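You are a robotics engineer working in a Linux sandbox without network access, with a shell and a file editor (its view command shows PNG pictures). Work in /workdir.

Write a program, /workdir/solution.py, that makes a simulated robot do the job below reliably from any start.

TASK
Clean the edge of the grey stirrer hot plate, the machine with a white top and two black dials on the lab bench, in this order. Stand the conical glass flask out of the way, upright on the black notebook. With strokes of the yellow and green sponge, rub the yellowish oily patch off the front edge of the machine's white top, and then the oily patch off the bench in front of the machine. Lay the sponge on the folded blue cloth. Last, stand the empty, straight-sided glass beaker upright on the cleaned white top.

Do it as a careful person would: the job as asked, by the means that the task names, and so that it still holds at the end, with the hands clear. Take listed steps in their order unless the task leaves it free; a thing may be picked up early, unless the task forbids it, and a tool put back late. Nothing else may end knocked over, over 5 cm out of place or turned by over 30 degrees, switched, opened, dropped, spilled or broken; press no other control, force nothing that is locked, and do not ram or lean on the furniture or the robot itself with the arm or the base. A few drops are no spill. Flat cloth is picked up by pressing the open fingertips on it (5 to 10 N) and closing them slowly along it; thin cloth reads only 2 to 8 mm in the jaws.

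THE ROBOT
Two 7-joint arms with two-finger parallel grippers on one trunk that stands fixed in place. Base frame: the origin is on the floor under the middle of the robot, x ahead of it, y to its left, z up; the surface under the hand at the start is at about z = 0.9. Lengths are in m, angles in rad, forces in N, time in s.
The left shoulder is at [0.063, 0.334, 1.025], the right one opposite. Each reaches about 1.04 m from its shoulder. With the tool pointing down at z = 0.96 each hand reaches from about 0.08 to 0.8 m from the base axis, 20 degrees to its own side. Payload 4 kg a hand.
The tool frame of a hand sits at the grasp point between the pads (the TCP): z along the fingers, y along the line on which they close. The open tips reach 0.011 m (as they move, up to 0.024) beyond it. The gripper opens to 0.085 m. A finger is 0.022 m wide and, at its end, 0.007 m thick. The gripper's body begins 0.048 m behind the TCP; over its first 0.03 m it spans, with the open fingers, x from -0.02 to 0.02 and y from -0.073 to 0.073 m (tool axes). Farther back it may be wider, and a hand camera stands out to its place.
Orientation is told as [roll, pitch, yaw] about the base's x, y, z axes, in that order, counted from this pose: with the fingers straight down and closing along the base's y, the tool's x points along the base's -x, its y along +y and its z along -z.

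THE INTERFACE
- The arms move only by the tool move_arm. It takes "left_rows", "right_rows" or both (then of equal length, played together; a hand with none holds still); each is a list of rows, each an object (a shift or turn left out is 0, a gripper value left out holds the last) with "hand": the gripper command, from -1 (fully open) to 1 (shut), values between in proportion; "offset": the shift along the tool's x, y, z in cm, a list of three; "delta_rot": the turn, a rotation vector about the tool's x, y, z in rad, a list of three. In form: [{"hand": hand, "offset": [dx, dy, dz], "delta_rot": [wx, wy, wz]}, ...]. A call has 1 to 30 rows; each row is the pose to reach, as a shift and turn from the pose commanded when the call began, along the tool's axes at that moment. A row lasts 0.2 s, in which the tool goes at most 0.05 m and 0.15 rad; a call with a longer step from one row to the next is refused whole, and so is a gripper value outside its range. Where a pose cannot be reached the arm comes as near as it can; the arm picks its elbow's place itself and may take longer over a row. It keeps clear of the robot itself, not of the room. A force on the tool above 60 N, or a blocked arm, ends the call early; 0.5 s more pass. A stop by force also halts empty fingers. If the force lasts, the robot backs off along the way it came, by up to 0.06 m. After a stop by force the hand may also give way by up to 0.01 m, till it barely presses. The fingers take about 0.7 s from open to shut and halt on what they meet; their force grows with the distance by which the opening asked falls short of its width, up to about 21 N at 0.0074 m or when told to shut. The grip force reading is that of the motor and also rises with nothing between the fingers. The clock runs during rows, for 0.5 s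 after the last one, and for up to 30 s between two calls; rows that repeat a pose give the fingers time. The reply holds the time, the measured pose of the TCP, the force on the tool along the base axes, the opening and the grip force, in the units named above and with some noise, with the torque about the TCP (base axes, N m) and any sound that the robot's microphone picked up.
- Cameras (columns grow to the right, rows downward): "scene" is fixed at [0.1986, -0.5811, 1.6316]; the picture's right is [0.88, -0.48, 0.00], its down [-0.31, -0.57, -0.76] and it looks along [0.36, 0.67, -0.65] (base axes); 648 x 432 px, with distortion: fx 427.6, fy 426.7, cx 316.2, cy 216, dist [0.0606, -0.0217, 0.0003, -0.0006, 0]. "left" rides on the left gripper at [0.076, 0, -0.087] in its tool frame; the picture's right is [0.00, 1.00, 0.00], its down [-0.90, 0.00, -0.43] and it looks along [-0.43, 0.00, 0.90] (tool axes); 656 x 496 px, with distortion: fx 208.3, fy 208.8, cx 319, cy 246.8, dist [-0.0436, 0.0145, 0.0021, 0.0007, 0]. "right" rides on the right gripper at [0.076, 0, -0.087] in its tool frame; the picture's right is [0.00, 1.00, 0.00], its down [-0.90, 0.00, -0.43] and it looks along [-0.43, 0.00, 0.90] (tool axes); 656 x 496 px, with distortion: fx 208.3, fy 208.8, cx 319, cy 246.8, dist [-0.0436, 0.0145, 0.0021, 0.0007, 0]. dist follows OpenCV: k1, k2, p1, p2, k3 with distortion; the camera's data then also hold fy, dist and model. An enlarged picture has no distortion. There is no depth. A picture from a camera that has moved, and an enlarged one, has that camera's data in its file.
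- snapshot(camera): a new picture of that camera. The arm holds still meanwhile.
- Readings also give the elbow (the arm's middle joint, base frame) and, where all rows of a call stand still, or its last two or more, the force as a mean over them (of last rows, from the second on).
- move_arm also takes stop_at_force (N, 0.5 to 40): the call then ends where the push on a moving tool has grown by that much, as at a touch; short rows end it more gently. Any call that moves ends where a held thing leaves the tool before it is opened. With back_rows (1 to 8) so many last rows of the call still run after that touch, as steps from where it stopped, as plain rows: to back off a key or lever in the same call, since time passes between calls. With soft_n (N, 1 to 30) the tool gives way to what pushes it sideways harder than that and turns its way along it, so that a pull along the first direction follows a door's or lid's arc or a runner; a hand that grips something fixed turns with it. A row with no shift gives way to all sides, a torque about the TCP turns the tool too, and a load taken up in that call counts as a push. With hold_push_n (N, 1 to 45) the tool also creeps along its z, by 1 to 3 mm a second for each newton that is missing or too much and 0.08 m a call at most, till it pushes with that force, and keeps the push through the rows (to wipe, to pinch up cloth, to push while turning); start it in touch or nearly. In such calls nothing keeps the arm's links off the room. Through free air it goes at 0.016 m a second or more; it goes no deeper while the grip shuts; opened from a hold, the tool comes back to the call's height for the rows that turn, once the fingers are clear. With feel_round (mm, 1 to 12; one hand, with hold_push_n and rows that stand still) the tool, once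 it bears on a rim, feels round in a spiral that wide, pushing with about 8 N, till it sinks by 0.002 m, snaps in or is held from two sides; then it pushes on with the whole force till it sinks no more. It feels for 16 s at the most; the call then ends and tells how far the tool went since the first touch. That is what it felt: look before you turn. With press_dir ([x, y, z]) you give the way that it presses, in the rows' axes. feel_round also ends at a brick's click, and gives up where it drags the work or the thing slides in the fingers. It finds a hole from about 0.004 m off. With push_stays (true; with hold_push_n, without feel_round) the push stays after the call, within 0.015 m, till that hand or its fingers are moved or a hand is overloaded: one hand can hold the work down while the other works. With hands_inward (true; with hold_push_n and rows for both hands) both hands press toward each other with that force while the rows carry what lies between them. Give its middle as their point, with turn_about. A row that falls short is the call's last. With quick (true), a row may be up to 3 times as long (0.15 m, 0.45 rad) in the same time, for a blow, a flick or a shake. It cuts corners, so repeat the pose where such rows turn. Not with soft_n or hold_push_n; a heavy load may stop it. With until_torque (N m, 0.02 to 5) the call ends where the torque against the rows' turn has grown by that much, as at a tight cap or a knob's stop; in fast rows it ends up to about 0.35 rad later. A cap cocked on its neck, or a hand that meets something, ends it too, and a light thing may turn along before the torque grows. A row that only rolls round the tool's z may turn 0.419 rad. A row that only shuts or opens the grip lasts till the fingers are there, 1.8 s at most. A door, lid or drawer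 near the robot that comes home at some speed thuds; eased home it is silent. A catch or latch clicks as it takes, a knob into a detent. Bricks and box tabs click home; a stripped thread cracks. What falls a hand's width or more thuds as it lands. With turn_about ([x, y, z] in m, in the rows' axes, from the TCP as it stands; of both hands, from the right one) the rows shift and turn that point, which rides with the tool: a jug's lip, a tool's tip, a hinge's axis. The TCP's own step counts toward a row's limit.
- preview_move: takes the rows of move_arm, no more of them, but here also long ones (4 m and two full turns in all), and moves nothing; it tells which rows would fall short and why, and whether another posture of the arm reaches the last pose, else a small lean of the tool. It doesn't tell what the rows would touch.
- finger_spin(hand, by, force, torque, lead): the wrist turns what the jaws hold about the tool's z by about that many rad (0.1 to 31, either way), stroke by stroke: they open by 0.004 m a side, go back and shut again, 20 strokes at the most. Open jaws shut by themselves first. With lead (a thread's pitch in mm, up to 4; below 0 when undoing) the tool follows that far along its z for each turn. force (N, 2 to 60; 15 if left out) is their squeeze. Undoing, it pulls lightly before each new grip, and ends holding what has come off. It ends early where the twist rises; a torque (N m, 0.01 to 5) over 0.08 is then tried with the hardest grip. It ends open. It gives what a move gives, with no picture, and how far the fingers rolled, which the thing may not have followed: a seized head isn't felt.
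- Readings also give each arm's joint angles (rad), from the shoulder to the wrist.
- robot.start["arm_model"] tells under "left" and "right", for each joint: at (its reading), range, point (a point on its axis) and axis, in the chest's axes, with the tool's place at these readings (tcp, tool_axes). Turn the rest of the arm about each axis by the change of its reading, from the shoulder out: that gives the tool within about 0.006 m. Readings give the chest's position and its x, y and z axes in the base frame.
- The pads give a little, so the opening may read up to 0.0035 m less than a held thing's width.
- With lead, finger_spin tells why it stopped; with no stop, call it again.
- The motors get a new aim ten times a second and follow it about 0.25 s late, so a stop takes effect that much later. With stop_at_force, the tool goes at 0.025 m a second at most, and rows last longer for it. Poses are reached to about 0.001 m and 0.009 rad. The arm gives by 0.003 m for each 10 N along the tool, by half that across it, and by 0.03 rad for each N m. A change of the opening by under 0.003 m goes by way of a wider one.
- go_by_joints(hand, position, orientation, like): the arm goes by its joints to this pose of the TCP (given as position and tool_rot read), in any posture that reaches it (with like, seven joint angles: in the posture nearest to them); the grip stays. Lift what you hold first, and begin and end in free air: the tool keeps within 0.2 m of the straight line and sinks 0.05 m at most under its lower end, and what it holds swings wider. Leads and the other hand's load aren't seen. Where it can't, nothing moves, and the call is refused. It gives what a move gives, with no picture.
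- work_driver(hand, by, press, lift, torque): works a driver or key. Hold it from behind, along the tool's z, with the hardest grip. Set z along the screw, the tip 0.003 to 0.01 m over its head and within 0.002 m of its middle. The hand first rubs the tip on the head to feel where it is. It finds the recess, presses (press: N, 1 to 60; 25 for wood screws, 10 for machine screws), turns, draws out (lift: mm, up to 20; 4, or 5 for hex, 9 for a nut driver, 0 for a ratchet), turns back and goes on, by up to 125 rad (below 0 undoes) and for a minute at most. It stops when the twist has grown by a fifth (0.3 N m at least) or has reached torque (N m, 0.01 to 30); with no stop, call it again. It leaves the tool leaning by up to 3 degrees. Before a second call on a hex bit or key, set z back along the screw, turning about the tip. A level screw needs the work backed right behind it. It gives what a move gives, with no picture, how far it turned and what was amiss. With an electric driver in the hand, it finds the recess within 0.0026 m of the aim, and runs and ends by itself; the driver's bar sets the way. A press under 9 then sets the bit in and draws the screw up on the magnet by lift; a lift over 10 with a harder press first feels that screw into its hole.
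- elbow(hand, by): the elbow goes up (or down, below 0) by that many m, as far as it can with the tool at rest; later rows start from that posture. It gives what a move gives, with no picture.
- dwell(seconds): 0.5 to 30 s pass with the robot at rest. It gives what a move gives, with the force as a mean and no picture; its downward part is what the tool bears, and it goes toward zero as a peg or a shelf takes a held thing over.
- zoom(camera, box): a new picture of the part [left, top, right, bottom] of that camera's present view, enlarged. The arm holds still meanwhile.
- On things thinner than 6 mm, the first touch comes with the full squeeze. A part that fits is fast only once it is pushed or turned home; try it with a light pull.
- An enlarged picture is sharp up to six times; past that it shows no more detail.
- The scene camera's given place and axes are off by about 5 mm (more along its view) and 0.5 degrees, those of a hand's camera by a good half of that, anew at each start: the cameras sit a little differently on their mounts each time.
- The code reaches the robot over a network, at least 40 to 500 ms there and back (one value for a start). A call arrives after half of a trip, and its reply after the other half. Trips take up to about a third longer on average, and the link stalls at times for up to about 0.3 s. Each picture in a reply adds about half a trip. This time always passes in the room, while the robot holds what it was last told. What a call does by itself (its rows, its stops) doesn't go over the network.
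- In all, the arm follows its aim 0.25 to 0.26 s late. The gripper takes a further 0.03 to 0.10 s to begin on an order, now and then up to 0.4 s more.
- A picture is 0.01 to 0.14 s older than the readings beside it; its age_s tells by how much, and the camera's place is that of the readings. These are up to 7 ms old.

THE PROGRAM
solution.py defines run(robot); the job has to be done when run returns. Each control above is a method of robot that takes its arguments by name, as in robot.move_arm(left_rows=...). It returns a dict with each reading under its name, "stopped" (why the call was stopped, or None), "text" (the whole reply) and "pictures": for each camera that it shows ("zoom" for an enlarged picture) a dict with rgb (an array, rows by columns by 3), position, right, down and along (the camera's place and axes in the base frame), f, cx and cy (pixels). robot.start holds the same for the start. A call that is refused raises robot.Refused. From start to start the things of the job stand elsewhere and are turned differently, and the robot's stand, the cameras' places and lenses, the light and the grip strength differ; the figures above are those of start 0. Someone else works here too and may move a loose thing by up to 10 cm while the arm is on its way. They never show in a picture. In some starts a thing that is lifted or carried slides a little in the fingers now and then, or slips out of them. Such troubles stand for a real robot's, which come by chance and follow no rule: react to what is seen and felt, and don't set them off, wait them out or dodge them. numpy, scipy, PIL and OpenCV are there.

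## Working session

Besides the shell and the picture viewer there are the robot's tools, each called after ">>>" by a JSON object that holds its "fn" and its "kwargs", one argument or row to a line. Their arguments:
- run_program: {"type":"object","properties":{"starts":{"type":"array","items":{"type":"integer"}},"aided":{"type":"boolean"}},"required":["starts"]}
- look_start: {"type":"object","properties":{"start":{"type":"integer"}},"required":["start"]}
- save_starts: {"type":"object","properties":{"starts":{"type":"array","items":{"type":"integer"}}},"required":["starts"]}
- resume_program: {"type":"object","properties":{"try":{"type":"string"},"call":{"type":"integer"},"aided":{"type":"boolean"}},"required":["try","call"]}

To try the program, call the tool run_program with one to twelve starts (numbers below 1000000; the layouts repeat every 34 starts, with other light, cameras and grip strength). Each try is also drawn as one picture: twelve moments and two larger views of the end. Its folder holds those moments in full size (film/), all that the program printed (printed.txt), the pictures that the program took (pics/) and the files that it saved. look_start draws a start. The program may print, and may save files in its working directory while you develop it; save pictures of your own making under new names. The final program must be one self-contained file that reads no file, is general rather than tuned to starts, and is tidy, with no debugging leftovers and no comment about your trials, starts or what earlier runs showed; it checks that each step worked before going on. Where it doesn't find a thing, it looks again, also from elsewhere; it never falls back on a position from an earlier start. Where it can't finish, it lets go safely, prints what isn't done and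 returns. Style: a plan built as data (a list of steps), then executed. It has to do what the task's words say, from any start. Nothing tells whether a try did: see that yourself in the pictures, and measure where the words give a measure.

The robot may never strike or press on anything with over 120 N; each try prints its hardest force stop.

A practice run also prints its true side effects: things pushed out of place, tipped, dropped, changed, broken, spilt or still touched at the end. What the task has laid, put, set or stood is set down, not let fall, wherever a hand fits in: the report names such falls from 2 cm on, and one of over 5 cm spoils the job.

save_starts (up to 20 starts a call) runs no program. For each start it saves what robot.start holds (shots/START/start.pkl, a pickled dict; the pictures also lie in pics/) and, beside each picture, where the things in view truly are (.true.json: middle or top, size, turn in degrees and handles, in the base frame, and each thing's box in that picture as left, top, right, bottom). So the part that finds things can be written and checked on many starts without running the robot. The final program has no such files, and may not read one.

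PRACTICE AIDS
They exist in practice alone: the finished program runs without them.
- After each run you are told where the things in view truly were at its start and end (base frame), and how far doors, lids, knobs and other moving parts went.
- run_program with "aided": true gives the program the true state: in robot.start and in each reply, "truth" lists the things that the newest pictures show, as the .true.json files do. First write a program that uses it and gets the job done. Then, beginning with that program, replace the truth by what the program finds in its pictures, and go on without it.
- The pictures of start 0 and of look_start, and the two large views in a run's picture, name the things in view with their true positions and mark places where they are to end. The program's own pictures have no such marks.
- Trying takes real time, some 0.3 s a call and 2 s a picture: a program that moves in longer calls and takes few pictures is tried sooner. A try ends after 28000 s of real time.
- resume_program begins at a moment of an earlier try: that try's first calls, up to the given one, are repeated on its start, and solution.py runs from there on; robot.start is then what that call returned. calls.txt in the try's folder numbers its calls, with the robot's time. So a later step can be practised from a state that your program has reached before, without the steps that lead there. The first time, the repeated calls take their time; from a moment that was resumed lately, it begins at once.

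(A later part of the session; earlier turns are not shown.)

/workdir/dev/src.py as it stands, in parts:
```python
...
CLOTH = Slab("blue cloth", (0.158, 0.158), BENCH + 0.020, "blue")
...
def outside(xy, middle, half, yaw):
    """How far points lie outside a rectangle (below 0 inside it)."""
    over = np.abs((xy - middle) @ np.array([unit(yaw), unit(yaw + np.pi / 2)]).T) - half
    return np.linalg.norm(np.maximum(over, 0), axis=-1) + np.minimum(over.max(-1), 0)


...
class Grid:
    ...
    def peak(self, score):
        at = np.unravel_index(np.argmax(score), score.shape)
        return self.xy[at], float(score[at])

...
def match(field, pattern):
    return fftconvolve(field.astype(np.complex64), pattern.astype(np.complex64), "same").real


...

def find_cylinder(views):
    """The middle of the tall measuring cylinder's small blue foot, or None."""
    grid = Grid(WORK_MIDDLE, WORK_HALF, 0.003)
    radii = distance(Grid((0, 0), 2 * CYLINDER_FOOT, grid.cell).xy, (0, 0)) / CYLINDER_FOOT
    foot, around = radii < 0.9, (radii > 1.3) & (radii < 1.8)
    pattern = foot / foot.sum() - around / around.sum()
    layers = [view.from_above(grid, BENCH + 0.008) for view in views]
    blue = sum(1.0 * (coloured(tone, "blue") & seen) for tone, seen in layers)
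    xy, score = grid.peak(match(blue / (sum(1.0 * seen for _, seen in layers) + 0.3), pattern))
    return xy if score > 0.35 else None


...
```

```bash
cd /workdir; sed -n 420,760p dev/src.py
```

```text
    parts = []                    # x, y, z, radius as a ball, radius as a level disc
    for pose in poses:
        points = balls[:, :3] @ axes(pose).T + pose[:3]
        parts.append(np.column_stack([points, balls[:, 3], np.zeros(len(balls))]))
        if load is SPONGE:
            lobes = product(np.outer((-0.031, 0.031), unit(pose[3])),
                            np.outer((-0.014, 0.014), axes(pose)[:2, 1]))
            parts.append([(*(pose[:2] + a + b), pose[2] - load.hang, 0, 0.017) for a, b in lobes])
        elif load:
            parts.append([(*pose[:2], pose[2] - load.grip_height, 0, load.profile[0][1])])
    parts, least = np.vstack(parts), 1.0
    for block in blocks:
        beside = outside(parts[:, :2], block.xy, block.half, block.yaw) - block.radius - parts[:, 4]
        above = parts[:, 2] - block.top
        gap = np.where((beside > 0) & (above > 0), np.hypot(beside, above), np.maximum(beside, above))
        least = min(least, (gap - parts[:, 3]).min())
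    return least


class Link:
    """The robot and its latest readings."""

    def __init__(self, robot):
        self.robot, self.readings = robot, dict(robot.start)

    def call(self, control, **arguments):
        try:
            reply = getattr(self.robot, control)(**arguments)
        except self.robot.Refused as refusal:
            raise Setback(f"{control} was refused: {refusal}") from refusal
        self.readings.update(reply)
        return reply

    def picture(self, camera):
        return self.call("snapshot", camera=camera)["pictures"][camera]


class Arm:
    """One arm with its gripper and its camera."""

    def __init__(self, link, side):
        self.link, self.side, self.shoulder = link, side, SHOULDERS[side]
        self.load = None          # what it holds
        self.source = None        # the pose at which it took that
        self.first_sag = 0.0      # how the rim of a held glass showed when it was taken

    @property
    def pose(self):
        position = self.link.readings[self.side + "_position"]
        turn = Rotation.from_euler("xyz", self.link.readings[self.side + "_tool_rot"]).as_matrix()
        bearing = self.bearing(position)
        heading = bearing + wrap(np.arctan2(turn[0, 1], -turn[1, 1]) - bearing)
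        return np.array([*position, heading, np.arctan2(-turn[2, 0], turn[2, 2])])

    @property
    def opening(self):
        return self.link.readings[self.side + "_grip_width"]

    def bearing(self, xy):
        """The direction from the shoulder to a point: the heading that suits the wrist best."""
        return np.arctan2(xy[1] - self.shoulder[1], xy[0] - self.shoulder[0])

    def reaches(self, pose):
        span = np.linalg.norm(backed(pose, WRIST)[:3] - self.shoulder)
        return WRIST_RANGE[0] < span < WRIST_RANGE[1] and abs(pose[3] - self.bearing(pose)) < 2.2

    def send(self, rows, **options):
        """Plays rows; True if the touch that was asked for ended them."""
        stopped = self.link.call("move_arm", **{self.side + "_rows": rows}, **options)["stopped"]
        if not stopped:
            return False
        if "stop_at_force" in options and "as was asked" in stopped:
            return True
        raise Setback(stopped)

    def go(self, *way, pace=0.035, **options):
        """Moves through poses; True if a touch (stop_at_force) ended the move."""
        steps = in_steps([self.pose, *way], pace) + ([] if options else [way[-1]])
        for part in np.array_split(steps, int(np.ceil(len(steps) / 30))):
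            readings = self.link.readings
            origin = np.array(readings[self.side + "_position"])
            tool = Rotation.from_euler("xyz", readings[self.side + "_tool_rot"]).as_matrix() * [-1, 1, -1]
            rows = [{"offset": (100 * (pose[:3] - origin) @ tool).tolist(),
                     "delta_rot": Rotation.from_matrix(tool.T @ axes(pose)).as_rotvec().tolist()}
                    for pose in part]
            if self.send(rows, **options):
                return True
            if np.linalg.norm(self.pose[:3] - part[-1][:3]) > 0.025:
                raise Setback(f"the {self.side} hand fell short of its aim")
        return False

    def feel(self, pose, force=4.0, pace=0.005):
        """Moves slowly toward a pose; True if something was touched on the way."""
        return self.go(pose, pace=pace, stop_at_force=force)

    def grip(self, opening):
        self.send([{"hand": float(np.clip(1 - 2 * opening / OPEN, -1, 1))}] * 3)

    def look(self):
        return View(self.link.picture(self.side), "holding" if self.load else "open")

    def zoom(self, view, xy, heights, radius):
        """An enlarged picture of an upright cylinder of space in a present view, or None."""
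        uv = view.pixels([(*(xy + radius * unit(a)), z) for a in np.arange(0, 6.2, 0.4) for z in heights])
        size = view.picture["rgb"].shape[1::-1]
        low, high = np.clip(uv.min(0), 0, size), np.clip(uv.max(0), 0, size)
        if (high - low).min() < 20:
            return None
        reply = self.link.call("zoom", camera=self.side, box=[int(k) for k in (*low, *high)])
        return View(reply["pictures"]["zoom"], view.hand)


# --------------------------------------------------------------------------------------- the job

ROOM = 0.025          # the gap to obstacles that is aimed for
LEAST_ROOM = 0.004    # and the least that is accepted
CARRY_GAP = 0.025     # between a carried glass and the surfaces under it
HOVER = 0.08          # from a grasp back to the pose from which it is checked
RUB_FORCE = 6.0
STROKES = 6           # in each lane of one round of rubbing
ATTEMPTS = 5


class Job:
    """What is known of the bench, and the actions that the plan is made of."""

    def __init__(self, robot):
        self.link = Link(robot)
        self.arms = {side: Arm(self.link, side) for side in SHOULDERS}
        self.first_views = [View(robot.start["pictures"][side], "open") for side in SHOULDERS]
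        self.places = {}          # thing: where it was last seen
        self.fixtures = []        # tall things that only stand in the way
        self.patches = {}         # surface: the cells on which oil has been seen

    # ---- what is where

    def surface_height(self, xy):
        height = np.full(np.shape(xy)[:-1], BENCH)
        for slab in (CLOTH, NOTEBOOK, WHITE_TOP):
            if slab in self.places:
                height = np.where(self.margin(xy, slab) > 0, slab.top, height)
        return height

    def margin(self, xy, slab):
        """How far points lie inside a slab's outline."""
        place = self.places[slab]
        return -outside(xy, place.xy, np.divide(slab.size, 2), place.yaw)

    def obstacles(self, *but):
        blocks = list(self.fixtures)
        if WHITE_TOP in self.places and WHITE_TOP not in but:
            xy, z, yaw = self.places[WHITE_TOP]
            blocks += [Block(xy - MACHINE_SHIFT * unit(yaw), MACHINE_HALF, yaw, 0, z - 0.008),
                       Block(xy, np.divide(WHITE_TOP.size, 2), yaw, 0, z),
                       Block(xy - DIALS_SHIFT * unit(yaw), DIALS_HALF, yaw, 0, BENCH + DIALS_HEIGHT)]
        for glass in (FLASK, BEAKER):
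            if glass in self.places and glass not in but:
                xy, z, _ = self.places[glass]
                blocks += [Block(xy, (0, 0), 0, radius, z + height) for height, radius in glass.profile]
        return blocks

    def spot(self, thing, views, earlier=()):
        """Searches the whole bench for a thing in the hands' present views (side: view)."""
        if isinstance(thing, Slab):
            return find_slab([*views.values(), *earlier], thing, WORK_MIDDLE, WORK_HALF)
        if thing is SPONGE:
            return self.spot_sponge(views[SPONGE.hand])
        grid = Grid(WORK_MIDDLE, WORK_HALF, 0.0025)
        heights = self.surface_height(grid.xy)
        vote = sum(circles_vote([*views.values(), *earlier], grid, thing.circles, z) * (heights == z)
                   for z in np.unique(heights))
        for _ in range(3):
            xy, _ = grid.peak(vote)
            vote[distance(grid.xy, xy) < 0.03] = 0
            guess = Place(xy, float(self.surface_height(xy)), 0.0)
            side = min(views, key=lambda s: distance(views[s].eye, xy)
                       - views[s].shows(views[s].pixels([*xy, guess.z])))
            place = self.examine(self.arms[side], views[side], thing, guess)
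            if place:
                return place
        return None

    def spot_sponge(self, view):
        for z in (BENCH, NOTEBOOK.top, CLOTH.top, WHITE_TOP.top):
            place = find_sponge(view, z)
            if place and self.surface_height(place.xy) == z:
                return place
        return None

    @staticmethod
    def examine(arm, view, glass, near):
        close = arm.zoom(view, near.xy, (near.z, near.z + glass.circles[0][0]), 0.055)
        return close and measure_glass(close, glass, near)

    def locate(self, thing, arm):
        """Finds a thing anew: from where the hands are, then from the arm's lookouts."""
        if isinstance(arm.load, Glass):
            arm = next(other for other in self.arms.values() if other is not arm)
        for lookout in (None, *LOOKOUTS[arm.side]):
            if lookout is not None:
                self.travel(arm, lookout)
            place = self.spot(thing, {side: each.look() for side, each in self.arms.items()})
            if place:
                self.places[thing] = place
                return place
        raise Setback(f"the {thing.name} was not found")

    def still_there(self, slab, arm):
        """Looks for a slab where it was; False if it has had to be given another place."""
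        before = self.places[slab]
        views = [arm.look(), View(self.link.picture("scene"))]
        place = find_slab(views, slab, before.xy, 0.25)
        if place and distance(place.xy, before.xy) < 0.018:
            return True
        self.places[slab] = place or self.locate(slab, arm)
        return False

    def survey(self):
        """Turns both cameras outward over the bench and finds everything on it."""
        for arm in self.arms.values():
            arm.go(LOOKOUTS[arm.side][0])
        views = {side: arm.look() for side, arm in self.arms.items()}
        every = [*views.values(), *self.first_views]
        things = (WHITE_TOP, NOTEBOOK, CLOTH, FLASK, BEAKER, SPONGE)
        for thing in things:
            place = self.spot(thing, views, self.first_views)
            if place:
                self.places[thing] = place
        for thing in things:
            if thing not in self.places:
                self.locate(thing, self.arms[getattr(thing, "hand", "right")])
        top = self.places[WHITE_TOP]
        tall = [Block(find_cylinder(every), (0, 0), 0, CYLINDER_RADIUS, BENCH + CYLINDER_HEIGHT),
                Block(find_balance(every, top), BALANCE_HALF, top.yaw, 0, BENCH + BALANCE_HEIGHT)]
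        self.fixtures = [block for block in tall if block.xy is not None]

    # ---- getting about

    def travel(self, arm, goal, but=(), pace=0.035):
        arm.go(*self.route(arm, goal, but), pace=pace)

    def route(self, arm, goal, but=()):
        """The lowest and straightest way to a pose that keeps clear of the obstacles."""
        start, blocks = arm.pose, self.obstacles(arm.load, *but)
        wanted = min(ROOM, clearance([start, goal], blocks, arm.opening, arm.load)) - 0.003
        halfway, options = (start + goal) / 2, []
        corners = (halfway, (start[0], goal[1]), (goal[0], start[1]))
        for rise, corner in product((0, 0.04, 0.08, 0.13, 0.18), corners):
            z = max(start[2], goal[2]) + rise
            way = [at_height(start, z), pose_at(corner, z, *halfway[3:]), at_height(goal, z), goal]
            if options and not arm.reaches(way[1]):
                continue
            room = clearance(in_steps([start, *way], 0.015), blocks, arm.opening, arm.load)
            if room >= wanted:
                return way
            options.append((room, way))
        return max(options, key=lambda option: option[0])[1]

    @staticmethod
    def choose(arm, options, blocks, opening=OPEN, load=None):
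        """Of (cost, poses) pairs, the poses in reach that best trade room against cost, or None."""
        best, choice = -np.inf, None
        for cost, poses in options:
            if ROOM - cost > best and all(arm.reaches(pose) for pose in poses):
                room = clearance([poses[0], *in_steps(poses, 0.02)], blocks, opening, load)
                if room >= LEAST_ROOM and min(room, ROOM) - cost > best:
                    best, choice = min(room, ROOM) - cost, poses
        return choice

    def rest(self, side):
        """Takes a hand up and away from the things."""
        arm, goal = self.arms[side], LOOKOUTS[side][0]
        if np.abs(arm.pose - goal).max() > 0.02:
            self.travel(arm, goal)

    @staticmethod
    def touch_down(arm, z):
        """Lowers a load till it bears, which is expected with the TCP at about a height."""
        target, last = at_height(arm.pose, z - 0.012), np.inf
        while arm.feel(target, force=3.0, pace=0.0025):
            if arm.pose[2] < z + 0.004 or arm.pose[2] > last - 0.003:
                return True
            last = arm.pose[2]
        return False

    @staticmethod
    def release(arm):
        """Opens gently and draws the fingers back."""
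        arm.grip(min(OPEN, arm.opening + 0.008))
        arm.load = None
        arm.grip(OPEN)
        arm.go(backed(arm.pose, HOVER), pace=0.015)

    def put_back(self, arm):
        """Frees a hand: what it still holds is set down where it was taken."""
        load = arm.load
        if load is SPONGE:
            held = self.link.readings[arm.side + "_grasp_force"] > 2
        else:
            held = load is not None and arm.opening > load.grip_width - 0.008
        if held:
            if distance(arm.pose, arm.source) > 0.01:
                self.travel(arm, at_height(arm.source, max(arm.pose[2], arm.source[2]) + 0.04), pace=0.02)
            self.touch_down(arm, arm.source[2])
            self.release(arm)
        elif load or arm.opening < OPEN - 0.005:
            arm.load = None
            arm.grip(OPEN)
            arm.go(backed(arm.pose, 0.05), pace=0.015)

    # ---- glassware

    def glass_grasp(self, arm, glass):
        """A grasp with room around the hand and the pads clear of the spout."""
        xy, z, spout = self.places[glass]
        options = []
        for lean, turn in product(glass.leans, np.arange(-1.6, 1.61, 0.1)):
            grasp = pose_at(xy, z + glass.grip_height, arm.bearing(xy) + turn, lean)
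            if not glass.spout or abs(wrap(grasp[3] - spout, np.pi)) < 0.9:
                options.append((0.004 * abs(turn) + 0.03 * (lean - glass.leans[0]),
                                [backed(grasp, HOVER), grasp, at_height(grasp, grasp[2] + CARRY_GAP)]))
        choice = self.choose(arm, options, self.obstacles(glass))
        if choice is None:
            raise Setback(f"there is no room to grip the {glass.name}")
        return choice[1]

    def line_up(self, arm, glass):
        """Brings the open hand over a glass till a close look confirms its place; gives the grasp."""
        for _ in range(6):
            grasp = self.glass_grasp(arm, glass)
            self.travel(arm, backed(grasp, HOVER))
            view = arm.look()
            place = self.examine(arm, view, glass, self.places[glass])
            if not place:
                self.locate(glass, arm)
                continue
            self.places[glass] = place._replace(xy=place.xy - camera_skew(view, arm.pose))
            on_spout = glass.spout and abs(wrap(grasp[3] - place.yaw, np.pi)) > 1.0
            if distance(self.places[glass].xy, grasp) < 0.006 and not on_spout:
                return pose_at(self.places[glass].xy, *grasp[2:])
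        raise Setback(f"the hand did not get in line with the {glass.name}")
```

```bash
cd /workdir; sed -n '760,$p' dev/src.py; cat dev/wrap.py dev/geo.py dev/mont.py dev/e6.py
```

```text
        raise Setback(f"the hand did not get in line with the {glass.name}")

    def take_glass(self, glass):
        arm = self.arms[glass.hand]
        grasp = self.line_up(arm, glass)
        arm.go(backed(grasp, 0.055), pace=0.008)
        blocked = arm.feel(grasp)
        sag = None if blocked else rim_sag(arm.look(), glass, arm.pose)
        if sag is None:
            arm.go(backed(grasp, HOVER), pace=0.015)
            raise Setback(f"the fingers did not get round the {glass.name}")
        arm.load, arm.source, arm.first_sag = glass, grasp, sag
        arm.grip(glass.grip_width - 0.012)
        if abs(arm.opening - glass.grip_width) > 0.007:
            raise Setback(f"the fingers did not close on the {glass.name}")

    def held_sag(self, arm):
        """How far the held glass has slid down in the fingers."""
        glass = arm.load
        sag = rim_sag(arm.look(), glass, arm.pose)
        if arm.opening < glass.grip_width - 0.008:
            raise Setback(f"the {glass.name} slipped out of the fingers")
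        return 0.0 if sag is None else max(sag - arm.first_sag, 0.0)

    def lift_glass(self, arm, foot):
        """Raises the held glass till its foot is at a height, watching the hold on the way."""
        start = arm.pose
        for pose in in_steps([start, at_height(start, foot + arm.load.grip_height)], 0.065):
            arm.go(pose, pace=0.008)
            if self.held_sag(arm) > 0.016:
                raise Setback(f"the {arm.load.name} slid down in the fingers")

    def glass_stand(self, arm, slab):
        """The pose in which the held glass stands on the middle of a slab."""
        glass, xy = arm.load, self.places[slab].xy
        options = []
        for turn in np.arange(-1.2, 1.21, 0.1):
            stand = pose_at(xy, slab.top + glass.grip_height, arm.bearing(xy) + turn, arm.source[4])
            options.append((0.004 * abs(turn), [stand, backed(stand, HOVER)]))
        choice = self.choose(arm, options, self.obstacles(glass))
        if choice is None:
            raise Setback(f"there is no room over the {slab.name}")
        return choice[0]

    def stands_on(self, glass, slab):
        place = self.places[glass]
        return place.z == slab.top and self.margin(place.xy, slab) > glass.profile[0][1] + 0.005

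    def stand_glass(self, glass, slab):
        """Stands a glass upright on the middle of a slab, and sees that it stands there."""
        arm = self.arms[glass.hand]
        if arm.load is not glass:
            self.take_glass(glass)
        self.lift_glass(arm, max(self.places[glass].z, slab.top) + CARRY_GAP)
        cruise = arm.pose[2]
        for _ in range(4):
            stand = self.glass_stand(arm, slab)
            self.travel(arm, at_height(stand, cruise), pace=0.025)
            if not self.still_there(slab, arm):
                continue
            low = stand[2] + self.held_sag(arm) + CARRY_GAP
            if low > cruise - 0.01:
                break
            arm.go(at_height(stand, low), pace=0.015)
            if self.still_there(slab, arm):
                break
        else:
            raise Setback(f"the {slab.name} did not stay in one place")
        if not self.touch_down(arm, stand[2]):
            arm.go(at_height(stand, cruise), pace=0.015)
            raise Setback(f"the {slab.name} was not felt under the {glass.name}")
        self.places[glass] = self.places[glass]._replace(xy=stand[:2], z=slab.top)
        self.release(arm)
        seen = self.examine(arm, arm.look(), glass, self.places[glass])
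        self.places[glass] = seen or self.locate(glass, arm)
        if not self.stands_on(glass, slab):
            raise Setback(f"the {glass.name} does not stand on the {slab.name}")

    # ---- the sponge

    def sponge_grasp(self, arm, place):
        """A grasp across the sponge's middle, as square to it as there is room for, or None."""
        bearing, options = arm.bearing(place.xy), []
        for end, skew in product((0, np.pi), np.arange(-0.4, 0.41, 0.1)):
            turn = wrap(place.yaw + end + skew - bearing)
            grasp = pose_at(place.xy, place.z + SPONGE.grip_height, bearing + turn, SPONGE.lean)
            options.append((0.002 * abs(turn + 0.3) + 0.07 * skew ** 2, [backed(grasp, 0.11), grasp]))
        choice = self.choose(arm, options, self.obstacles(*([WHITE_TOP] if place.z == WHITE_TOP.top else [])))
        return choice and choice[1]

    def draw_sponge_clear(self, arm):
        """Slides the sponge into the open under the shut fingertips."""
        place, options = self.places[SPONGE], []
        for length, way in product((0.03, 0.05), np.arange(0, 6.2, np.pi / 6)):
            end = place._replace(xy=place.xy + length * unit(way))
            if self.surface_height(end.xy) == place.z and self.sponge_grasp(arm, end) is not None:
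                room = clearance([self.sponge_grasp(arm, end)], self.obstacles())
                for turn in np.arange(-1.5, 1.51, 0.25):
                    press = pose_at(place.xy, place.z + SPONGE.height + 0.016, arm.bearing(place.xy) + turn, 0.3)
                    options.append((0.002 * abs(turn) + 0.1 * length + ROOM - min(room, ROOM),
                                    [backed(press, HOVER), press, pose_at(end.xy, *press[2:])]))
        choice = self.choose(arm, options, self.obstacles(), opening=0.0)
        if choice is None:
            raise Setback("there is no room to get at the sponge")
        above, press, end = choice
        self.travel(arm, above)
        arm.grip(0.0)
        arm.feel(at_height(press, press[2] - 0.012), force=6.0)
        arm.go(at_height(end, arm.pose[2] - 0.003), pace=0.005)
        arm.go(backed(end, 0.11), pace=0.02)
        arm.grip(OPEN)

    def take_sponge(self):
        """Pinches the sponge across its middle, unless the hand holds it already."""
        arm = self.arms[SPONGE.hand]
        if arm.load is SPONGE:
            return
        self.places[SPONGE] = self.spot_sponge(arm.look()) or self.locate(SPONGE, arm)
        for _ in range(6):
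            before = self.places[SPONGE]
            grasp = self.sponge_grasp(arm, before)
            if grasp is None:
                self.draw_sponge_clear(arm)
            else:
                self.travel(arm, backed(grasp, 0.11))
            view = arm.look()
            place = self.spot_sponge(view)
            if not place:
                self.locate(SPONGE, arm)
                continue
            place = self.places[SPONGE] = place._replace(xy=place.xy - camera_skew(view, arm.pose))
            same = distance(place.xy, before.xy) < 0.006 and abs(wrap(place.yaw - before.yaw, np.pi)) < 0.1
            if same and grasp is not None:
                break
        else:
            raise Setback("the hand did not get in line with the sponge")
        grasp = pose_at(place.xy, *grasp[2:])
        arm.go(backed(grasp, 0.05), pace=0.015)
        if arm.feel(grasp) and arm.pose[2] > grasp[2] + 0.005:
            arm.go(backed(grasp, 0.11), pace=0.02)
            raise Setback("the fingers did not get round the sponge")
        arm.load, arm.source = SPONGE, grasp
        arm.grip(SPONGE.grip_width)
        arm.go(at_height(grasp, grasp[2] + 0.07), pace=0.012)
        self.look_with_sponge(arm)

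    @staticmethod
    def look_with_sponge(arm):
        view = arm.look()
        if not sponge_sits_well(view, arm.pose):
            raise Setback("the sponge does not sit well in the fingers")
        return view

    def lay_sponge(self):
        """Lays the sponge on the middle of the cloth, and sees that it lies there."""
        arm = self.arms[SPONGE.hand]
        self.take_sponge()
        for _ in range(5):
            before, options = self.places[CLOTH], []
            for turn, short in product(np.arange(-0.9, 0.91, 0.1), (0, 0.015, 0.03)):
                heading = arm.bearing(before.xy) + turn
                over = pose_at(before.xy - short * unit(heading), CLOTH.top + SPONGE.hang + 0.02,
                               heading, SPONGE.lean)
                # Coming in low from the front keeps the wrist clear of the shelf over the bench.
                front = pose_at(over[:2] - 0.15 * unit(heading), over[2] + 0.13, heading, SPONGE.lean)
                options.append((0.004 * abs(turn) + 0.5 * short, [front, over]))
            choice = self.choose(arm, options, self.obstacles())
            if choice is None:
                raise Setback("there is no room over the cloth")
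            front, over = choice
            self.travel(arm, front)
            seen = find_slab([self.look_with_sponge(arm)], CLOTH, before.xy, 0.25)
            self.places[CLOTH] = seen or self.locate(CLOTH, arm)
            if seen and distance(seen.xy, before.xy) < 0.01:
                arm.go(over, pace=0.02)
                if self.still_there(CLOTH, arm):
                    break
                arm.go(front)
        else:
            raise Setback("the cloth did not stay in one place")
        self.touch_down(arm, CLOTH.top + SPONGE.hang)
        self.release(arm)
        arm.go(front)
        self.places[SPONGE] = self.spot_sponge(arm.look()) or self.locate(SPONGE, arm)
        if not self.sponge_on_cloth():
            raise Setback("the sponge does not lie on the cloth")

    def sponge_on_cloth(self):
        return self.margin(self.places[SPONGE].xy, CLOTH) > 0.035

    # ---- the oil

    def oil_field(self, surface):
        """The grid, its height and the cells in which oil is sought on a surface."""
        top = self.places[WHITE_TOP]
        if surface == "white top":
            grid = Grid(top.xy, 0.12, 0.001)
            return grid, top.z, self.margin(grid.xy, WHITE_TOP) > -0.004
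        middle = top.xy - (DIALS_SHIFT + 0.09) * unit(top.yaw)
        grid = Grid(middle, 0.15, 0.001)
        return grid, BENCH, outside(grid.xy, middle, (0.07, MACHINE_HALF[1] + 0.02), top.yaw) < 0

    def look_for_oil(self, arm, surface):
        """The cells with oil on a surface, from the first viewpoint that shows its patch."""
        grid, z, region = self.oil_field(surface)
        known = self.patches.get(surface)
        if known is not None:
            region = region & (grid.grown(known, 0.04) > 0)
        middle = grid.xy[region].mean(0)
        reach = distance(grid.xy[region if known is None else known], middle).max()
        for turn in (0, 0.5, -0.5):
            heading = arm.bearing(middle) + turn
            back = 0.11 + min(reach, 0.08)
            options = [(0.05 * rise, [pose_at(middle - back * unit(heading), z + 0.11 + rise, heading, SPONGE.lean)])
                       for rise in (0, 0.05, 0.1, 0.15)]
            choice = self.choose(arm, options, self.obstacles(), load=SPONGE)
            if choice is None:
                continue
            self.travel(arm, choice[0])
            view = arm.zoom(self.look_with_sponge(arm), middle, (z,), 0.11)
            oil, examined = find_oil(view, grid, z, region & ~self.behind_glass(view, grid, z))
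            if known is None and oil.any():
                return oil & (grid.grown(blobs(oil)[0], 0.04) > 0) if surface == "bench" else oil
            if known is not None and (oil.any() or examined[known].mean() > 0.95):
                return oil
        raise Setback(f"the patch on the {surface} was not seen")

    def behind_glass(self, view, grid, z):
        hidden = np.zeros(grid.xy.shape[:2], bool)
        for glass in (FLASK, BEAKER):
            if self.arms[glass.hand].load is not glass:
                xy, foot, _ = self.places[glass]
                for level in np.linspace(foot, foot + glass.circles[0][0], 10):
                    if z <= level < view.eye[2] - 0.02:
                        scale = (view.eye[2] - z) / (view.eye[2] - level)
                        shadow = view.eye[:2] + scale * (xy - view.eye[:2])
                        hidden |= distance(grid.xy, shadow) < scale * glass.profile[0][1] + 0.005
        return hidden

    def plan_lanes(self, arm, spots, z):
        """Lanes (pairs of poses, in one list) along which the sponge sweeps over all the spots."""
        top, on_top = self.places[WHITE_TOP], z == WHITE_TOP.top
        bearing, options = arm.bearing(spots.mean(0)), []
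        for turn, reach, overrun in product(np.arange(-1.0, 1.01, 0.1), (0.026, 0.034, 0.042), (0.012, 0.0)):
            heading = bearing + turn
            way = top.yaw + np.pi / 2 if on_top else heading + np.pi / 2
            frame = np.array([unit(heading), unit(way)])
            if abs(np.linalg.det(frame)) < 0.5:
                continue
            along, across = (spots @ np.linalg.inv(frame)).T
            spread = max(np.ptp(along) - 2 * reach, 0)
            count = 1 + int(np.ceil(spread / 0.04))
            lanes = (along.min() + along.max() + np.linspace(-spread, spread, count)) / 2
            half = max(np.ptp(across) / 2, 0.02) + overrun
            ends = (across.min() + across.max()) / 2 + np.array([-half, half])
            points = np.array(list(product(lanes, ends))) @ frame
            if on_top:
                square, limit = np.array([unit(top.yaw), unit(way)]), WHITE_TOP.size[0] / 2 - 0.022
                points = top.xy + np.clip((points - top.xy) @ square.T, -limit, limit) @ square
            cost = 0.003 * abs(heading - top.yaw if on_top else turn) + 0.4 * (reach - 0.026) - 0.4 * overrun
            options.append((cost, [pose_at(xy, z + SPONGE.grip_height, heading, SPONGE.lean) for xy in points]))
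        return self.choose(arm, options, self.obstacles(*([WHITE_TOP] if on_top else [])), load=SPONGE)

    def rub(self, arm, spots, z):
        """One round of strokes to and fro over some spots, at a steady push."""
        lanes = self.plan_lanes(arm, spots, z)
        if lanes is None and z == BENCH and self.arms[BEAKER.hand].load is None:
            self.hold_beaker_aside(spots.mean(0))
            lanes = self.plan_lanes(arm, spots, z)
        if lanes is None:
            raise Setback("there is no room for the strokes")
        self.travel(arm, at_height(lanes[0], z + SPONGE.hang + 0.015))
        if not self.touch_down(arm, z + SPONGE.hang):
            arm.go(at_height(lanes[0], z + SPONGE.hang + 0.03), pace=0.012)
            raise Setback("the sponge did not meet the surface")
        for ends in zip(lanes[::2], lanes[1::2]):
            for _ in range(STROKES // 2):
                arm.go(*(at_height(end, arm.pose[2]) for end in (*ends, ends[0])), pace=0.011,
                       hold_push_n=RUB_FORCE, press_dir=(-UP @ axes(lanes[0])).tolist())
        arm.go(at_height(arm.pose, z + SPONGE.hang + 0.03), pace=0.012)

    def hold_beaker_aside(self, patch):
        """Picks the beaker up early, as it stands where the sponge has to go."""
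        arm = self.arms[BEAKER.hand]
        self.rest(SPONGE.hand)
        self.take_glass(BEAKER)
        self.lift_glass(arm, WHITE_TOP.top + CARRY_GAP)
        self.travel(arm, pose_at(patch + (0, 0.22), arm.pose[2], -0.8, arm.source[4]), pace=0.025)

    def rub_off(self, surface):
        """Rubs till no oil shows, then over the whole patch again for the film that hardly shows."""
        arm = self.arms[SPONGE.hand]
        self.take_sponge()
        grid, z, _ = self.oil_field(surface)
        polished = False
        for _ in range(8):
            oil = self.look_for_oil(arm, surface)
            if polished and not oil.any():
                return
            self.patches[surface] = self.patches.get(surface, oil) | oil
            if z == BENCH:
                self.watch_beaker()
            polished = not oil.any()
            self.rub(arm, grid.xy[self.patches[surface] if polished else oil], z)
        raise Setback(f"oil still shows on the {surface}")

    def watch_beaker(self):
        """Checks where the beaker stands, since the strokes on the bench pass close to it."""
        arm = self.arms[BEAKER.hand]
        if arm.load is None:
            seen = self.examine(arm, arm.look(), BEAKER, self.places[BEAKER])
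            self.places[BEAKER] = seen or self.locate(BEAKER, arm)


Step = namedtuple("Step", "aim action arguments")

PLAN = [
    Step("find the things on the bench", Job.survey, ()),
    Step("stand the flask on the notebook", Job.stand_glass, (FLASK, NOTEBOOK)),
    Step("take the sponge", Job.take_sponge, ()),
    Step("rub the oil off the white top", Job.rub_off, ("white top",)),
    Step("rub the oil off the bench", Job.rub_off, ("bench",)),
    Step("lay the sponge on the cloth", Job.lay_sponge, ()),
    Step("take the right hand clear", Job.rest, ("right",)),
    Step("stand the beaker on the white top", Job.stand_glass, (BEAKER, WHITE_TOP)),
    Step("take the left hand clear", Job.rest, ("left",)),
]


def attempt(aim, action, *arguments):
    """Does one action; False, with the reason printed, if it did not work."""
    try:
        action(*arguments)
    except Setback as setback:
        print(f"Could not {aim}: {setback}.")
        return False
    return True


def carry_out(job, step):
    """Does a step; after a setback the hands are freed and it is begun again."""
    for _ in range(ATTEMPTS):
        if attempt(step.aim, step.action, job, *step.arguments):
            return True
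        for side, arm in job.arms.items():
            attempt(f"free the {side} hand", job.put_back, arm)
    return False


def run(robot):
    job = Job(robot)
    for index, step in enumerate(PLAN):
        if not carry_out(job, step):
            for side in job.arms:
                attempt(f"take the {side} hand clear", job.rest, side)
            print("Not done: " + "; ".join(left.aim for left in PLAN[index:]) + ".")
            return
    print("All steps are done.")


# ============================ development harness (not part of the final program)
import pickle as _pickle, sys as _sys, traceback as _tb
def _log(*a):
    with open("log.txt", "a") as f: f.write(" ".join(map(str, a)) + "\n")
def _fmt(v):
    if isinstance(v, Place): return "(%.4f %.4f z%.3f yaw%.0f)" % (*v.xy, v.z, np.degrees(v.yaw))
    if isinstance(v, (Slab, Glass, Sponge)): return v.name
    if isinstance(v, np.ndarray): return str(np.round(v, 4).tolist()) if v.size < 8 else ("<%d cells>" % v.sum() if v.dtype == bool else "<%d>" % len(v))
    if isinstance(v, (list, tuple)): return "[" + ", ".join(_fmt(x) for x in v[:6]) + "]"
    if isinstance(v, float): return "%.4f" % v
    if isinstance(v, (str, bool, int, type(None), np.bool_)): return str(v)
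    return "."
class _Proxy:
    def __init__(self, robot):
        self.r, self.start, self.Refused, self.n, self.truth = robot, robot.start, robot.Refused, 0, {}
        self.note("start", {}, robot.start)
    def note(self, name, kw, r):
        for x in r.get("truth") or []:
            o = self.truth.get(x["name"]); self.truth[x["name"]] = x
            if "centre" in x and x["name"] != "test tube" and (o is not None and np.linalg.norm(np.subtract(o["centre"], x["centre"])) > 0.0025):
                _log("      *", x["name"], x["centre"], x.get("tilt"), x.get("yaw"))
        stack = [f.name for f in _tb.extract_stack() if f.name in _NAMES]
        if name == "move_arm":
            h = "left" if "left_rows" in kw else "right"
            extra = [l for l in r["text"].split("\n") if not l.startswith(("clock", "left_", "right_", "chest", "left joints", "right joints", "stopped in"))]
            _log(" ", self.n, r["clock"], h[0], stack[-1] if stack else "", len(kw[h + "_rows"]), r[h + "_position"], r[h + "_tool_rot"], "F", r[h + "_ft_force"], "w", r[h + "_grip_width"], r[h + "_grasp_force"], "el", np.round(r[h + "_elbow"], 2).tolist(), (r["stopped"] or "")[:75], extra or "")
        for c, p in (r.get("pictures") or {}).items():
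            tag = stack[-1] if stack else "start"
            _pickle.dump((dict(p, rgb=cv2.imencode(".png", p["rgb"])[1]), dict(self.truth), {k: v for k, v in r.items() if k not in ("pictures", "truth")}), open(f"x_{self.n:03d}_{tag}_{kw.get('camera', c)}{'_zoom' if c == 'zoom' else ''}.pkl", "wb"))
    def __getattr__(self, name):
        def call(**kw):
            r = getattr(self.r, name)(**kw); self.n += 1; self.note(name, kw, r); return r
        return call
_NAMES = {k for k in vars(Job) if not k.startswith("_")} - {"travel", "route"}
_P = [None]
def _trace(name):
    f = globals()[name]
    def g(*a, **k):
        _PEAKS.clear()
        out = f(*a, **k); _log("    >", _P[0].n, name, " ".join(s for s in map(_fmt, a) if s != "."), "=>", _fmt(out), ("score %.2f" % (_PEAKS[0] if name == "measure_glass" else max(_PEAKS))) if _PEAKS else ""); return out
    globals()[name] = g
_PEAKS = []
_peak = Grid.peak
def _pk(self, s):
    o = _peak(self, s); _PEAKS.append(o[1]); return o
Grid.peak = _pk
for _n in "find_slab measure_glass rim_sag camera_skew find_sponge sponge_sits_well find_cylinder find_balance find_oil".split(): _trace(_n)
_attempt = attempt
def attempt(aim, *a):
    _log("STEP", aim); ok = _attempt(aim, *a)
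    if not ok: _log("SETBACK")
    return ok
_choose = Job.choose
def _ch(arm, options, blocks, opening=OPEN, load=None, **k):
    c = _choose(arm, options, blocks, opening, load, **k)
    _log("    > choose", _sys._getframe(1).f_code.co_name, _fmt(c), c and "room %.4f" % clearance([c[0], *in_steps(c, 0.02)], blocks, opening, load)); return c
Job.choose = staticmethod(_ch)
_run = run
def run(robot):
    _P[0] = _Proxy(robot)
    _run(_P[0])
import pickle,numpy as np,cv2,json
def load(s): return pickle.load(open(f'/workdir/shots/{s}/start.pkl','rb'))
def things(s):
    T={}
    for c in ['scene','left','right']:
        for t in json.load(open(f'/workdir/shots/{s}/pics/000_{c}.true.json'))['things']:
            T[t['name']]=t
    return T
def origin(s):
    T=things(s); p=T['stirrer plate stir dial']['pivot']
    return np.array([p[0]+0.146,p[1]+0.045,0])   # middle of the white top
def ray(p,uv):
    K=np.array([[p['f'],0,p['cx']],[0,p.get('fy',p['f']),p['cy']],[0,0,1]])
    n=cv2.undistortPoints(np.array(uv,float).reshape(-1,1,2),K,np.array(p.get('dist',np.zeros(5)),float)).reshape(-1,2)
    d=n[:,:1]*np.array(p['right'])+n[:,1:]*np.array(p['down'])+np.array(p['along'])
    return d/np.linalg.norm(d,axis=1,keepdims=True)
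def tri(os,ds):
    A=0;b=0
    for o,d in zip(os,ds):
        P=np.eye(3)-np.outer(d,d);A=A+P;b=b+P@o
    x=np.linalg.solve(A,b)
    return x,[round(float(np.linalg.norm(np.cross(x-o,d))),4) for o,d in zip(os,ds)]
def onz(p,uv,z):
    d=ray(p,uv);o=np.array(p['position']);return o+d*((z-o[2])/d[:,2:])
import glob
def rec(f):
    p,T,now=pickle.load(open(f,'rb'))
    p['rgb']=cv2.imdecode(p['rgb'],1)
    return p,T,now
def recs(run,tag):
    return sorted(glob.glob(f'/workdir/runs/{run}/x_[0-9][0-9][0-9]_{tag}.pkl'))
import sys,cv2,numpy as np
def mont(files,out,cols=3,scale=1.0,crop=None,labels=None):
    ims=[]
    for i,f in enumerate(files):
        im=cv2.imread(f) if isinstance(f,str) else f
        if crop: im=im[crop[1]:crop[3],crop[0]:crop[2]]
        im=cv2.resize(im,None,fx=scale,fy=scale,interpolation=cv2.INTER_CUBIC if scale>1 else cv2.INTER_AREA).copy()
        if labels: cv2.putText(im,str(labels[i]),(3,14),0,0.5,(0,255,255),1)
        ims.append(im)
    h=max(i.shape[0] for i in ims);w=max(i.shape[1] for i in ims)
    rows=(len(ims)+cols-1)//cols
    M=np.zeros((rows*h,cols*w,3),np.uint8)
    for k,im in enumerate(ims):
        M[k//cols*h:k//cols*h+im.shape[0],k%cols*w:k%cols*w+im.shape[1]]=im
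    cv2.imwrite(out,M)
from geo import rec,recs,things,origin
from src import *
import time,src
np.set_printoptions(precision=3,suppress=True,linewidth=200)
PK=[];_p=Grid.peak
def pk(s,x):
    o=_p(s,x);PK.append(o[1]);return o
Grid.peak=pk
def sc():
    m=max(PK);PK.clear();return round(m,2)
for s in range(4):
    r='005_start%d'%s;V=lambda t,h='open':View(rec(recs(r,t)[0])[0],h)
    views=[V(t) for t in('survey_left','survey_right','start_left','start_right')];T=things(s)
    t=time.time()
    top=find_slab(views,WHITE_TOP,WORK_MIDDLE,WORK_HALF);print(s,'top',top.xy-origin(s)[:2],top.yaw,sc(),end=' ')
    for sl,n in((NOTEBOOK,'notebook'),(CLOTH,'folded cleaning cloth')):
        p=find_slab(views,sl,WORK_MIDDLE,WORK_HALF);print(sl.name,p.xy-T[n]['centre'][:2],sc(),end=' ')
    print('cyl',find_cylinder(views)-T['measuring cylinder']['centre'][:2],sc(),'pan',find_balance(views,top),T['balance pan']['centre'][:2],sc(),'sp',find_sponge(views[1],0.9),'%.1fs'%(time.time()-t))
    c=T['notebook']['centre'][:2]
    for t in('over_notebook','low_notebook'):
        p=find_slab([V(t,'holding'),V('over_notebook_scene',None)],NOTEBOOK,c,0.25);print('   ',t,p and p.xy-c,sc(),end='')
    c=T['folded cleaning cloth']['centre'][:2]
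    p=find_slab([V('cloth','holding')],CLOTH,c,0.25);print('    cloth',p and p.xy-c,sc(),end='')
    p=find_slab([V('cloth_low','holding')],CLOTH,c,0.25);print('    low',p and p.xy-c,sc(),end='')
    p=find_slab([V('over_plate','holding')],WHITE_TOP,top.xy,0.25);print('    top',p and p.xy-top.xy,sc())
    class L: pass
    def pose(t,h):
        l=L();l.readings=rec(recs(r,t)[0])[2];return Arm(l,h).pose
    print('    sag',[rim_sag(V(t),FLASK,pose(t,'right')) for t in('flask_in','flask_held','over_notebook','low_notebook')],[rim_sag(V(t),BEAKER,pose(t,'left')) for t in('beaker_in','beaker_held','over_plate')],[sponge_sits_well(V(t),pose(t,'right')) for t in('sponge_held','cloth')],pose('start_left','left'),pose('start_left','right'))
```

```bash
cd /workdir/dev; python3 - <<'E'
s=open('src.py').read()
s=s.replace('''def find_cylinder(views):''','''def find_cylinder(views, cloth):''')
s=s.replace('''    xy, score = grid.peak(match(blue / (sum(1.0 * seen for _, seen in layers) + 0.3), pattern))
    return xy if score > 0.35 else None''','''    fit = match(blue / (sum(1.0 * seen for _, seen in layers) + 0.3), pattern)
    xy, score = grid.peak(fit * (outside(grid.xy, cloth.xy, np.divide(CLOTH.size, 2), cloth.yaw) > 0.015))
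    return xy if score > 0.3 else None''')
s=s.replace("find_cylinder(every)","find_cylinder(every, self.places[CLOTH])")
s=s.replace("arm.load, arm.source, arm.first_sag = glass, grasp, sag","arm.load, arm.source, arm.first_sag = glass, grasp, max(sag, 0.0)")
open('src.py','w').write(s)
e=open('e6.py').read()
e=e.replace("find_cylinder(views)","find_cylinder(views,p)")
open('e6.py','w').write(e)
E
python3 e6.py; cd ..; cat dev/src.py dev/wrap.py > solution.py
```

```text
0 top [-0.002  0.004] 0.0 0.72 notebook [0.    0.008] 0.69 blue cloth [-0.008  0.006] 0.64 cyl [-0.004 -0.104] 0.44 pan [0.569 0.447] [0.568, 0.44] 0.54 sp Place(xy=array([0.402, 0.011]), z=0.9, yaw=-1.446441411972046) 1.1s
    over_notebook [0.    0.004] 0.56    low_notebook [-0.004  0.004] 0.62    cloth [0. 0.] 0.31    low [-0.004  0.   ] 0.3    top None 0.0
    sag [np.float64(-0.002999999999999999), np.float64(0.006), np.float64(1.734723475976807e-18), np.float64(1.734723475976807e-18)] [np.float64(0.009000000000000003), None, None] [np.True_, np.True_] [ 0.316  0.205  1.201 -3.142 -0.   ] [ 0.372 -0.055  1.201  3.143 -0.   ]
1 top [-0.006  0.004] 0.0 0.59 notebook [-0.002 -0.   ] 0.67 blue cloth [-0.012 -0.002] 0.57 cyl [-0.007  0.011] 0.48 pan [0.565 0.337] [0.568, 0.34] 0.55 sp Place(xy=array([ 0.517, -0.117]), z=0.9, yaw=-1.124691128730774) 1.0s
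    over_notebook [0.012 0.004] 0.51    low_notebook [0.008 0.   ] 0.64    cloth [0. 0.] 0.29    low [-0.004 -0.004] 0.3    top [ 0.    -0.004] 0.57
    sag [np.float64(-0.005999999999999999), np.float64(0.015000000000000001), np.float64(0.012000000000000002), np.float64(0.006)] [np.float64(0.009000000000000003), np.float64(0.012000000000000002), np.float64(0.009000000000000003)] [np.True_, np.True_] [ 0.359  0.112  1.201 -3.142 -0.   ] [ 0.335 -0.171  1.201  3.142 -0.   ]
2 top [ 0.    -0.002] 0.0 0.82 notebook [0.002 0.001] 0.71 blue cloth [-0.013  0.002] 0.54 cyl [-0.005  0.009] 0.53 pan [0.518 0.388] [0.518, 0.39] 0.66 sp Place(xy=array([ 0.36 , -0.006]), z=0.9, yaw=0.06885654479265213) 1.0s
    over_notebook [0.016 0.016] 0.49    low_notebook [0.004 0.004] 0.64    cloth [-0.004  0.   ] 0.3    low [-0.004  0.   ] 0.27    top [0.    0.004] 0.56
    sag [np.float64(-0.002999999999999999), np.float64(0.003000000000000001), np.float64(1.734723475976807e-18), np.float64(1.734723475976807e-18)] [np.float64(0.006), np.float64(0.009000000000000003), np.float64(0.006)] [np.True_, np.True_] [ 0.348  0.143  1.231 -3.142 -0.   ] [ 0.366 -0.084  1.201  3.144 -0.   ]
3 top [-0.002  0.   ] 0.0 0.73 notebook [0.    0.004] 0.71 blue cloth [-0.006  0.001] 0.62 cyl [-0.01   0.004] 0.64 pan [0.569 0.445] [0.568, 0.44] 0.56 sp Place(xy=array([ 0.56 , -0.006]), z=0.9, yaw=-0.6610428690910339) 1.1s
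    over_notebook [0.008 0.004] 0.59    low_notebook [0. 0.] 0.64    cloth [0. 0.] 0.48    low [0. 0.] 0.46    top [-0.004  0.   ] 0.56
    sag [np.float64(-0.005999999999999999), np.float64(0.006), np.float64(1.734723475976807e-18), np.float64(1.734723475976807e-18)] [np.float64(0.003000000000000001), np.float64(0.003000000000000001), np.float64(1.734723475976807e-18)] [np.True_, np.False_] [ 0.335  0.172  1.201 -3.142 -0.   ] [ 0.359 -0.114  1.234  3.142 -0.   ]
```

>>> {"fn": "run_program", "kwargs": {
  "starts": [2,3],
  "aided": true
}}

```text
start 2: the program ran to its end; ended at 614 s after 271 calls; force stops 0; side effects: none; picture: runs/008_start2/film.png
truly, at the start (base frame, m): conical flask middle [0.545, 0.107, 1.072], turned -120.0 degrees; notebook middle [0.424, -0.219, 0.906], turned 12.0 degrees; sponge middle [0.357, -0.007, 0.916]; folded cleaning cloth middle [0.711, -0.096, 0.915], turned 89.0 degrees; lab beaker middle [0.342, 0.217, 0.947], turned -110.0 degrees; lab balance side door middle [0.518, 0.289, 1.091], slid to 0.0 (shut 0.0, open 0.108); stirrer plate heat dial middle [0.421, 0.165, 0.95], turned to 270.0 degrees (shut 270.0, open 0.0); stirrer plate stir dial middle [0.421, 0.075, 0.95], turned to 0.0 degrees (shut 0.0, open 180.0); lab balance tare button middle [0.373, 0.328, 0.951], slid to -0.0 (shut 0.0, open 0.002); stirrer plate middle [0.563, 0.12, 0.95], turned -90.0 degrees; measuring cylinder middle [0.618, -0.27, 1.025], turned -90.0 degrees; stirring rod middle [0.268, -0.3, 0.903], turned -87.0 degrees; balance pan middle [0.518, 0.39, 0.993], turned 90.0 degrees; lab balance middle [0.493, 0.39, 1.055], turned -90.0 degrees
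truly, at the end (base frame, m): conical flask middle [0.424, -0.22, 0.985], turned -145.0 degrees; notebook middle [0.424, -0.219, 0.906], turned 12.0 degrees; sponge middle [0.359, -0.004, 0.916]; folded cleaning cloth middle [0.711, -0.096, 0.915], turned 89.0 degrees; lab beaker middle [0.342, 0.216, 0.947], turned -108.0 degrees; plate top [0.578, 0.12, 1.0], turned -90.0 degrees; lab balance side door middle [0.518, 0.289, 1.091], slid to 0.0 (shut 0.0, open 0.108); lab balance tare button middle [0.373, 0.328, 0.951], slid to -0.0 (shut 0.0, open 0.002); balance pan middle [0.518, 0.39, 0.993], turned 90.0 degrees; lab balance middle [0.493, 0.39, 1.055], turned -90.0 degrees; stirrer plate stir dial middle [0.421, 0.075, 0.95], turned to 0.0 degrees (shut 0.0, open 180.0); stirrer plate heat dial middle [0.421, 0.165, 0.95], turned to 270.0 degrees (shut 270.0, open 0.0); measuring cylinder middle [0.618, -0.27, 1.025], turned -90.0 degrees; test tube middle [0.817, -0.221, 1.299], turned 158.0 degrees; test tube middle [0.817, -0.251, 1.299], turned 158.0 degrees; stirrer plate middle [0.563, 0.12, 0.95], turned -90.0 degrees
truly, parts that move: lab balance side door slides from 0 (shut) to 108 (open) mm: 0 at the start, 0 to 0 on the way, 0 at the end; stirrer plate heat dial turns from 270 (shut) to 0 (open) degrees: 270 at the start, 270 to 270 on the way, 270 at the end; stirrer plate stir dial turns from 0 (shut) to 180 (open) degrees: 0 at the start, 0 to 0 on the way, 0 at the end; lab balance tare button slides from 0 (shut) to 2 (open) mm: -0 at the start, -0 to -0 on the way, -0 at the end; right lab bench gas tap turns from 0 (shut) to 88 (open) degrees: 0 at the start, 0 to 0 on the way, 0 at the end; top lab bench drawer slides from 0 (shut) to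 525 (open) mm: 0 at the start, 0 to 0 on the way, 0 at the end; second lab bench drawer slides from 0 (shut) to 525 (open) mm: 0 at the start, 0 to 0 on the way, 0 at the end
Could not rub the oil off the bench: there is no room for the strokes.
Could not rub the oil off the bench: there is no room for the strokes.
Could not rub the oil off the bench: there is no room for the strokes.
Could not rub the oil off the bench: there is no room for the strokes.
Could not rub the oil off the bench: there is no room for the strokes.
Not done: rub the oil off the bench; lay the sponge on the cloth; take the right hand clear; stand the beaker on the white top; take the left hand clear.

start 3: the program ran to its end; ended at 715 s after 362 calls; force stops 0; side effects: none; picture: runs/008_start3/film.png
truly, at the start (base frame, m): conical flask middle [0.619, 0.167, 1.072], turned 144.0 degrees; notebook middle [0.47, -0.21, 0.906], turned 90.0 degrees; sponge middle [0.557, -0.006, 0.916]; folded cleaning cloth middle [0.748, -0.047, 0.91], turned -85.0 degrees; lab beaker middle [0.34, 0.346, 0.947], turned 90.0 degrees; plate top [0.628, 0.17, 1.0], turned -90.0 degrees; stirrer plate heat dial middle [0.471, 0.215, 0.95], turned to 270.0 degrees (shut 270.0, open 0.0); stirrer plate stir dial middle [0.471, 0.125, 0.95], turned to 0.0 degrees (shut 0.0, open 180.0); lab balance side door middle [0.568, 0.339, 1.091], slid to 0.0 (shut 0.0, open 0.108); lab balance tare button middle [0.423, 0.378, 0.951], slid to -0.0 (shut 0.0, open 0.002); stirring rod middle [0.318, -0.25, 0.903], turned -87.0 degrees; stirrer plate middle [0.612, 0.17, 0.95], turned -90.0 degrees; measuring cylinder middle [0.668, -0.22, 1.025], turned -90.0 degrees; balance pan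 middle [0.568, 0.44, 0.993], turned 90.0 degrees; lab balance middle [0.543, 0.44, 1.055], turned -90.0 degrees
truly, at the end (base frame, m): conical flask middle [0.469, -0.206, 0.985], turned 120.0 degrees; notebook middle [0.47, -0.21, 0.906], turned 90.0 degrees; sponge middle [0.563, -0.026, 0.916]; folded cleaning cloth middle [0.748, -0.047, 0.91], turned -85.0 degrees; lab beaker middle [0.34, 0.346, 0.947], turned 90.0 degrees; plate top [0.628, 0.17, 1.0], turned -90.0 degrees; measuring cylinder middle [0.668, -0.22, 1.025], turned -90.0 degrees; stirrer plate stir dial middle [0.471, 0.125, 0.95], turned to 0.0 degrees (shut 0.0, open 180.0); stirrer plate middle [0.612, 0.17, 0.95], turned -90.0 degrees; lab balance side door middle [0.568, 0.339, 1.091], slid to 0.0 (shut 0.0, open 0.108); stirrer plate plug middle [0.866, 0.0, 0.968], turned -90.0 degrees; lab balance tare button middle [0.423, 0.378, 0.951], slid to -0.0 (shut 0.0, open 0.002); stirrer plate cord middle [0.81, 0.058, 0.909]; stirrer plate heat dial middle [0.471, 0.215, 0.95], turned to 270.0 degrees (shut 270.0, open 0.0); test tube middle [0.867, -0.171, 1.299], turned 158.0 degrees; bottle marked sample a middle [0.888, 0.07, 1.288], turned -60.0 degrees
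truly, parts that move: stirrer plate heat dial turns from 270 (shut) to 0 (open) degrees: 270 at the start, 270 to 270 on the way, 270 at the end; stirrer plate stir dial turns from 0 (shut) to 180 (open) degrees: 0 at the start, 0 to 0 on the way, 0 at the end; lab balance side door slides from 0 (shut) to 108 (open) mm: 0 at the start, 0 to 0 on the way, 0 at the end; lab balance tare button slides from 0 (shut) to 2 (open) mm: -0 at the start, -0 to -0 on the way, -0 at the end; right lab bench gas tap turns from 0 (shut) to 88 (open) degrees: 0 at the start, 0 to 0 on the way, 0 at the end; top lab bench drawer slides from 0 (shut) to 525 (open) mm: 0 at the start, 0 to 0 on the way, 0 at the end; second lab bench drawer slides from 0 (shut) to 525 (open) mm: 0 at the start, 0 to 0 on the way, 0 at the end; socket switch turns from -7 (shut) to 7 (open) degrees: -7 at the start, -7 to -7 on the way, -7 at the end
Could not take the sponge: the right hand fell short of its aim.
Could not lay the sponge on the cloth: the cloth did not stay in one place.
Could not lay the sponge on the cloth: the cloth did not stay in one place.
Could not lay the sponge on the cloth: the cloth did not stay in one place.
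Could not lay the sponge on the cloth: the cloth did not stay in one place.
Could not lay the sponge on the cloth: the cloth did not stay in one place.
Could not take the right hand clear: the right hand fell short of its aim.
Not done: lay the sponge on the cloth; take the right hand clear; stand the beaker on the white top; take the left hand clear.
```

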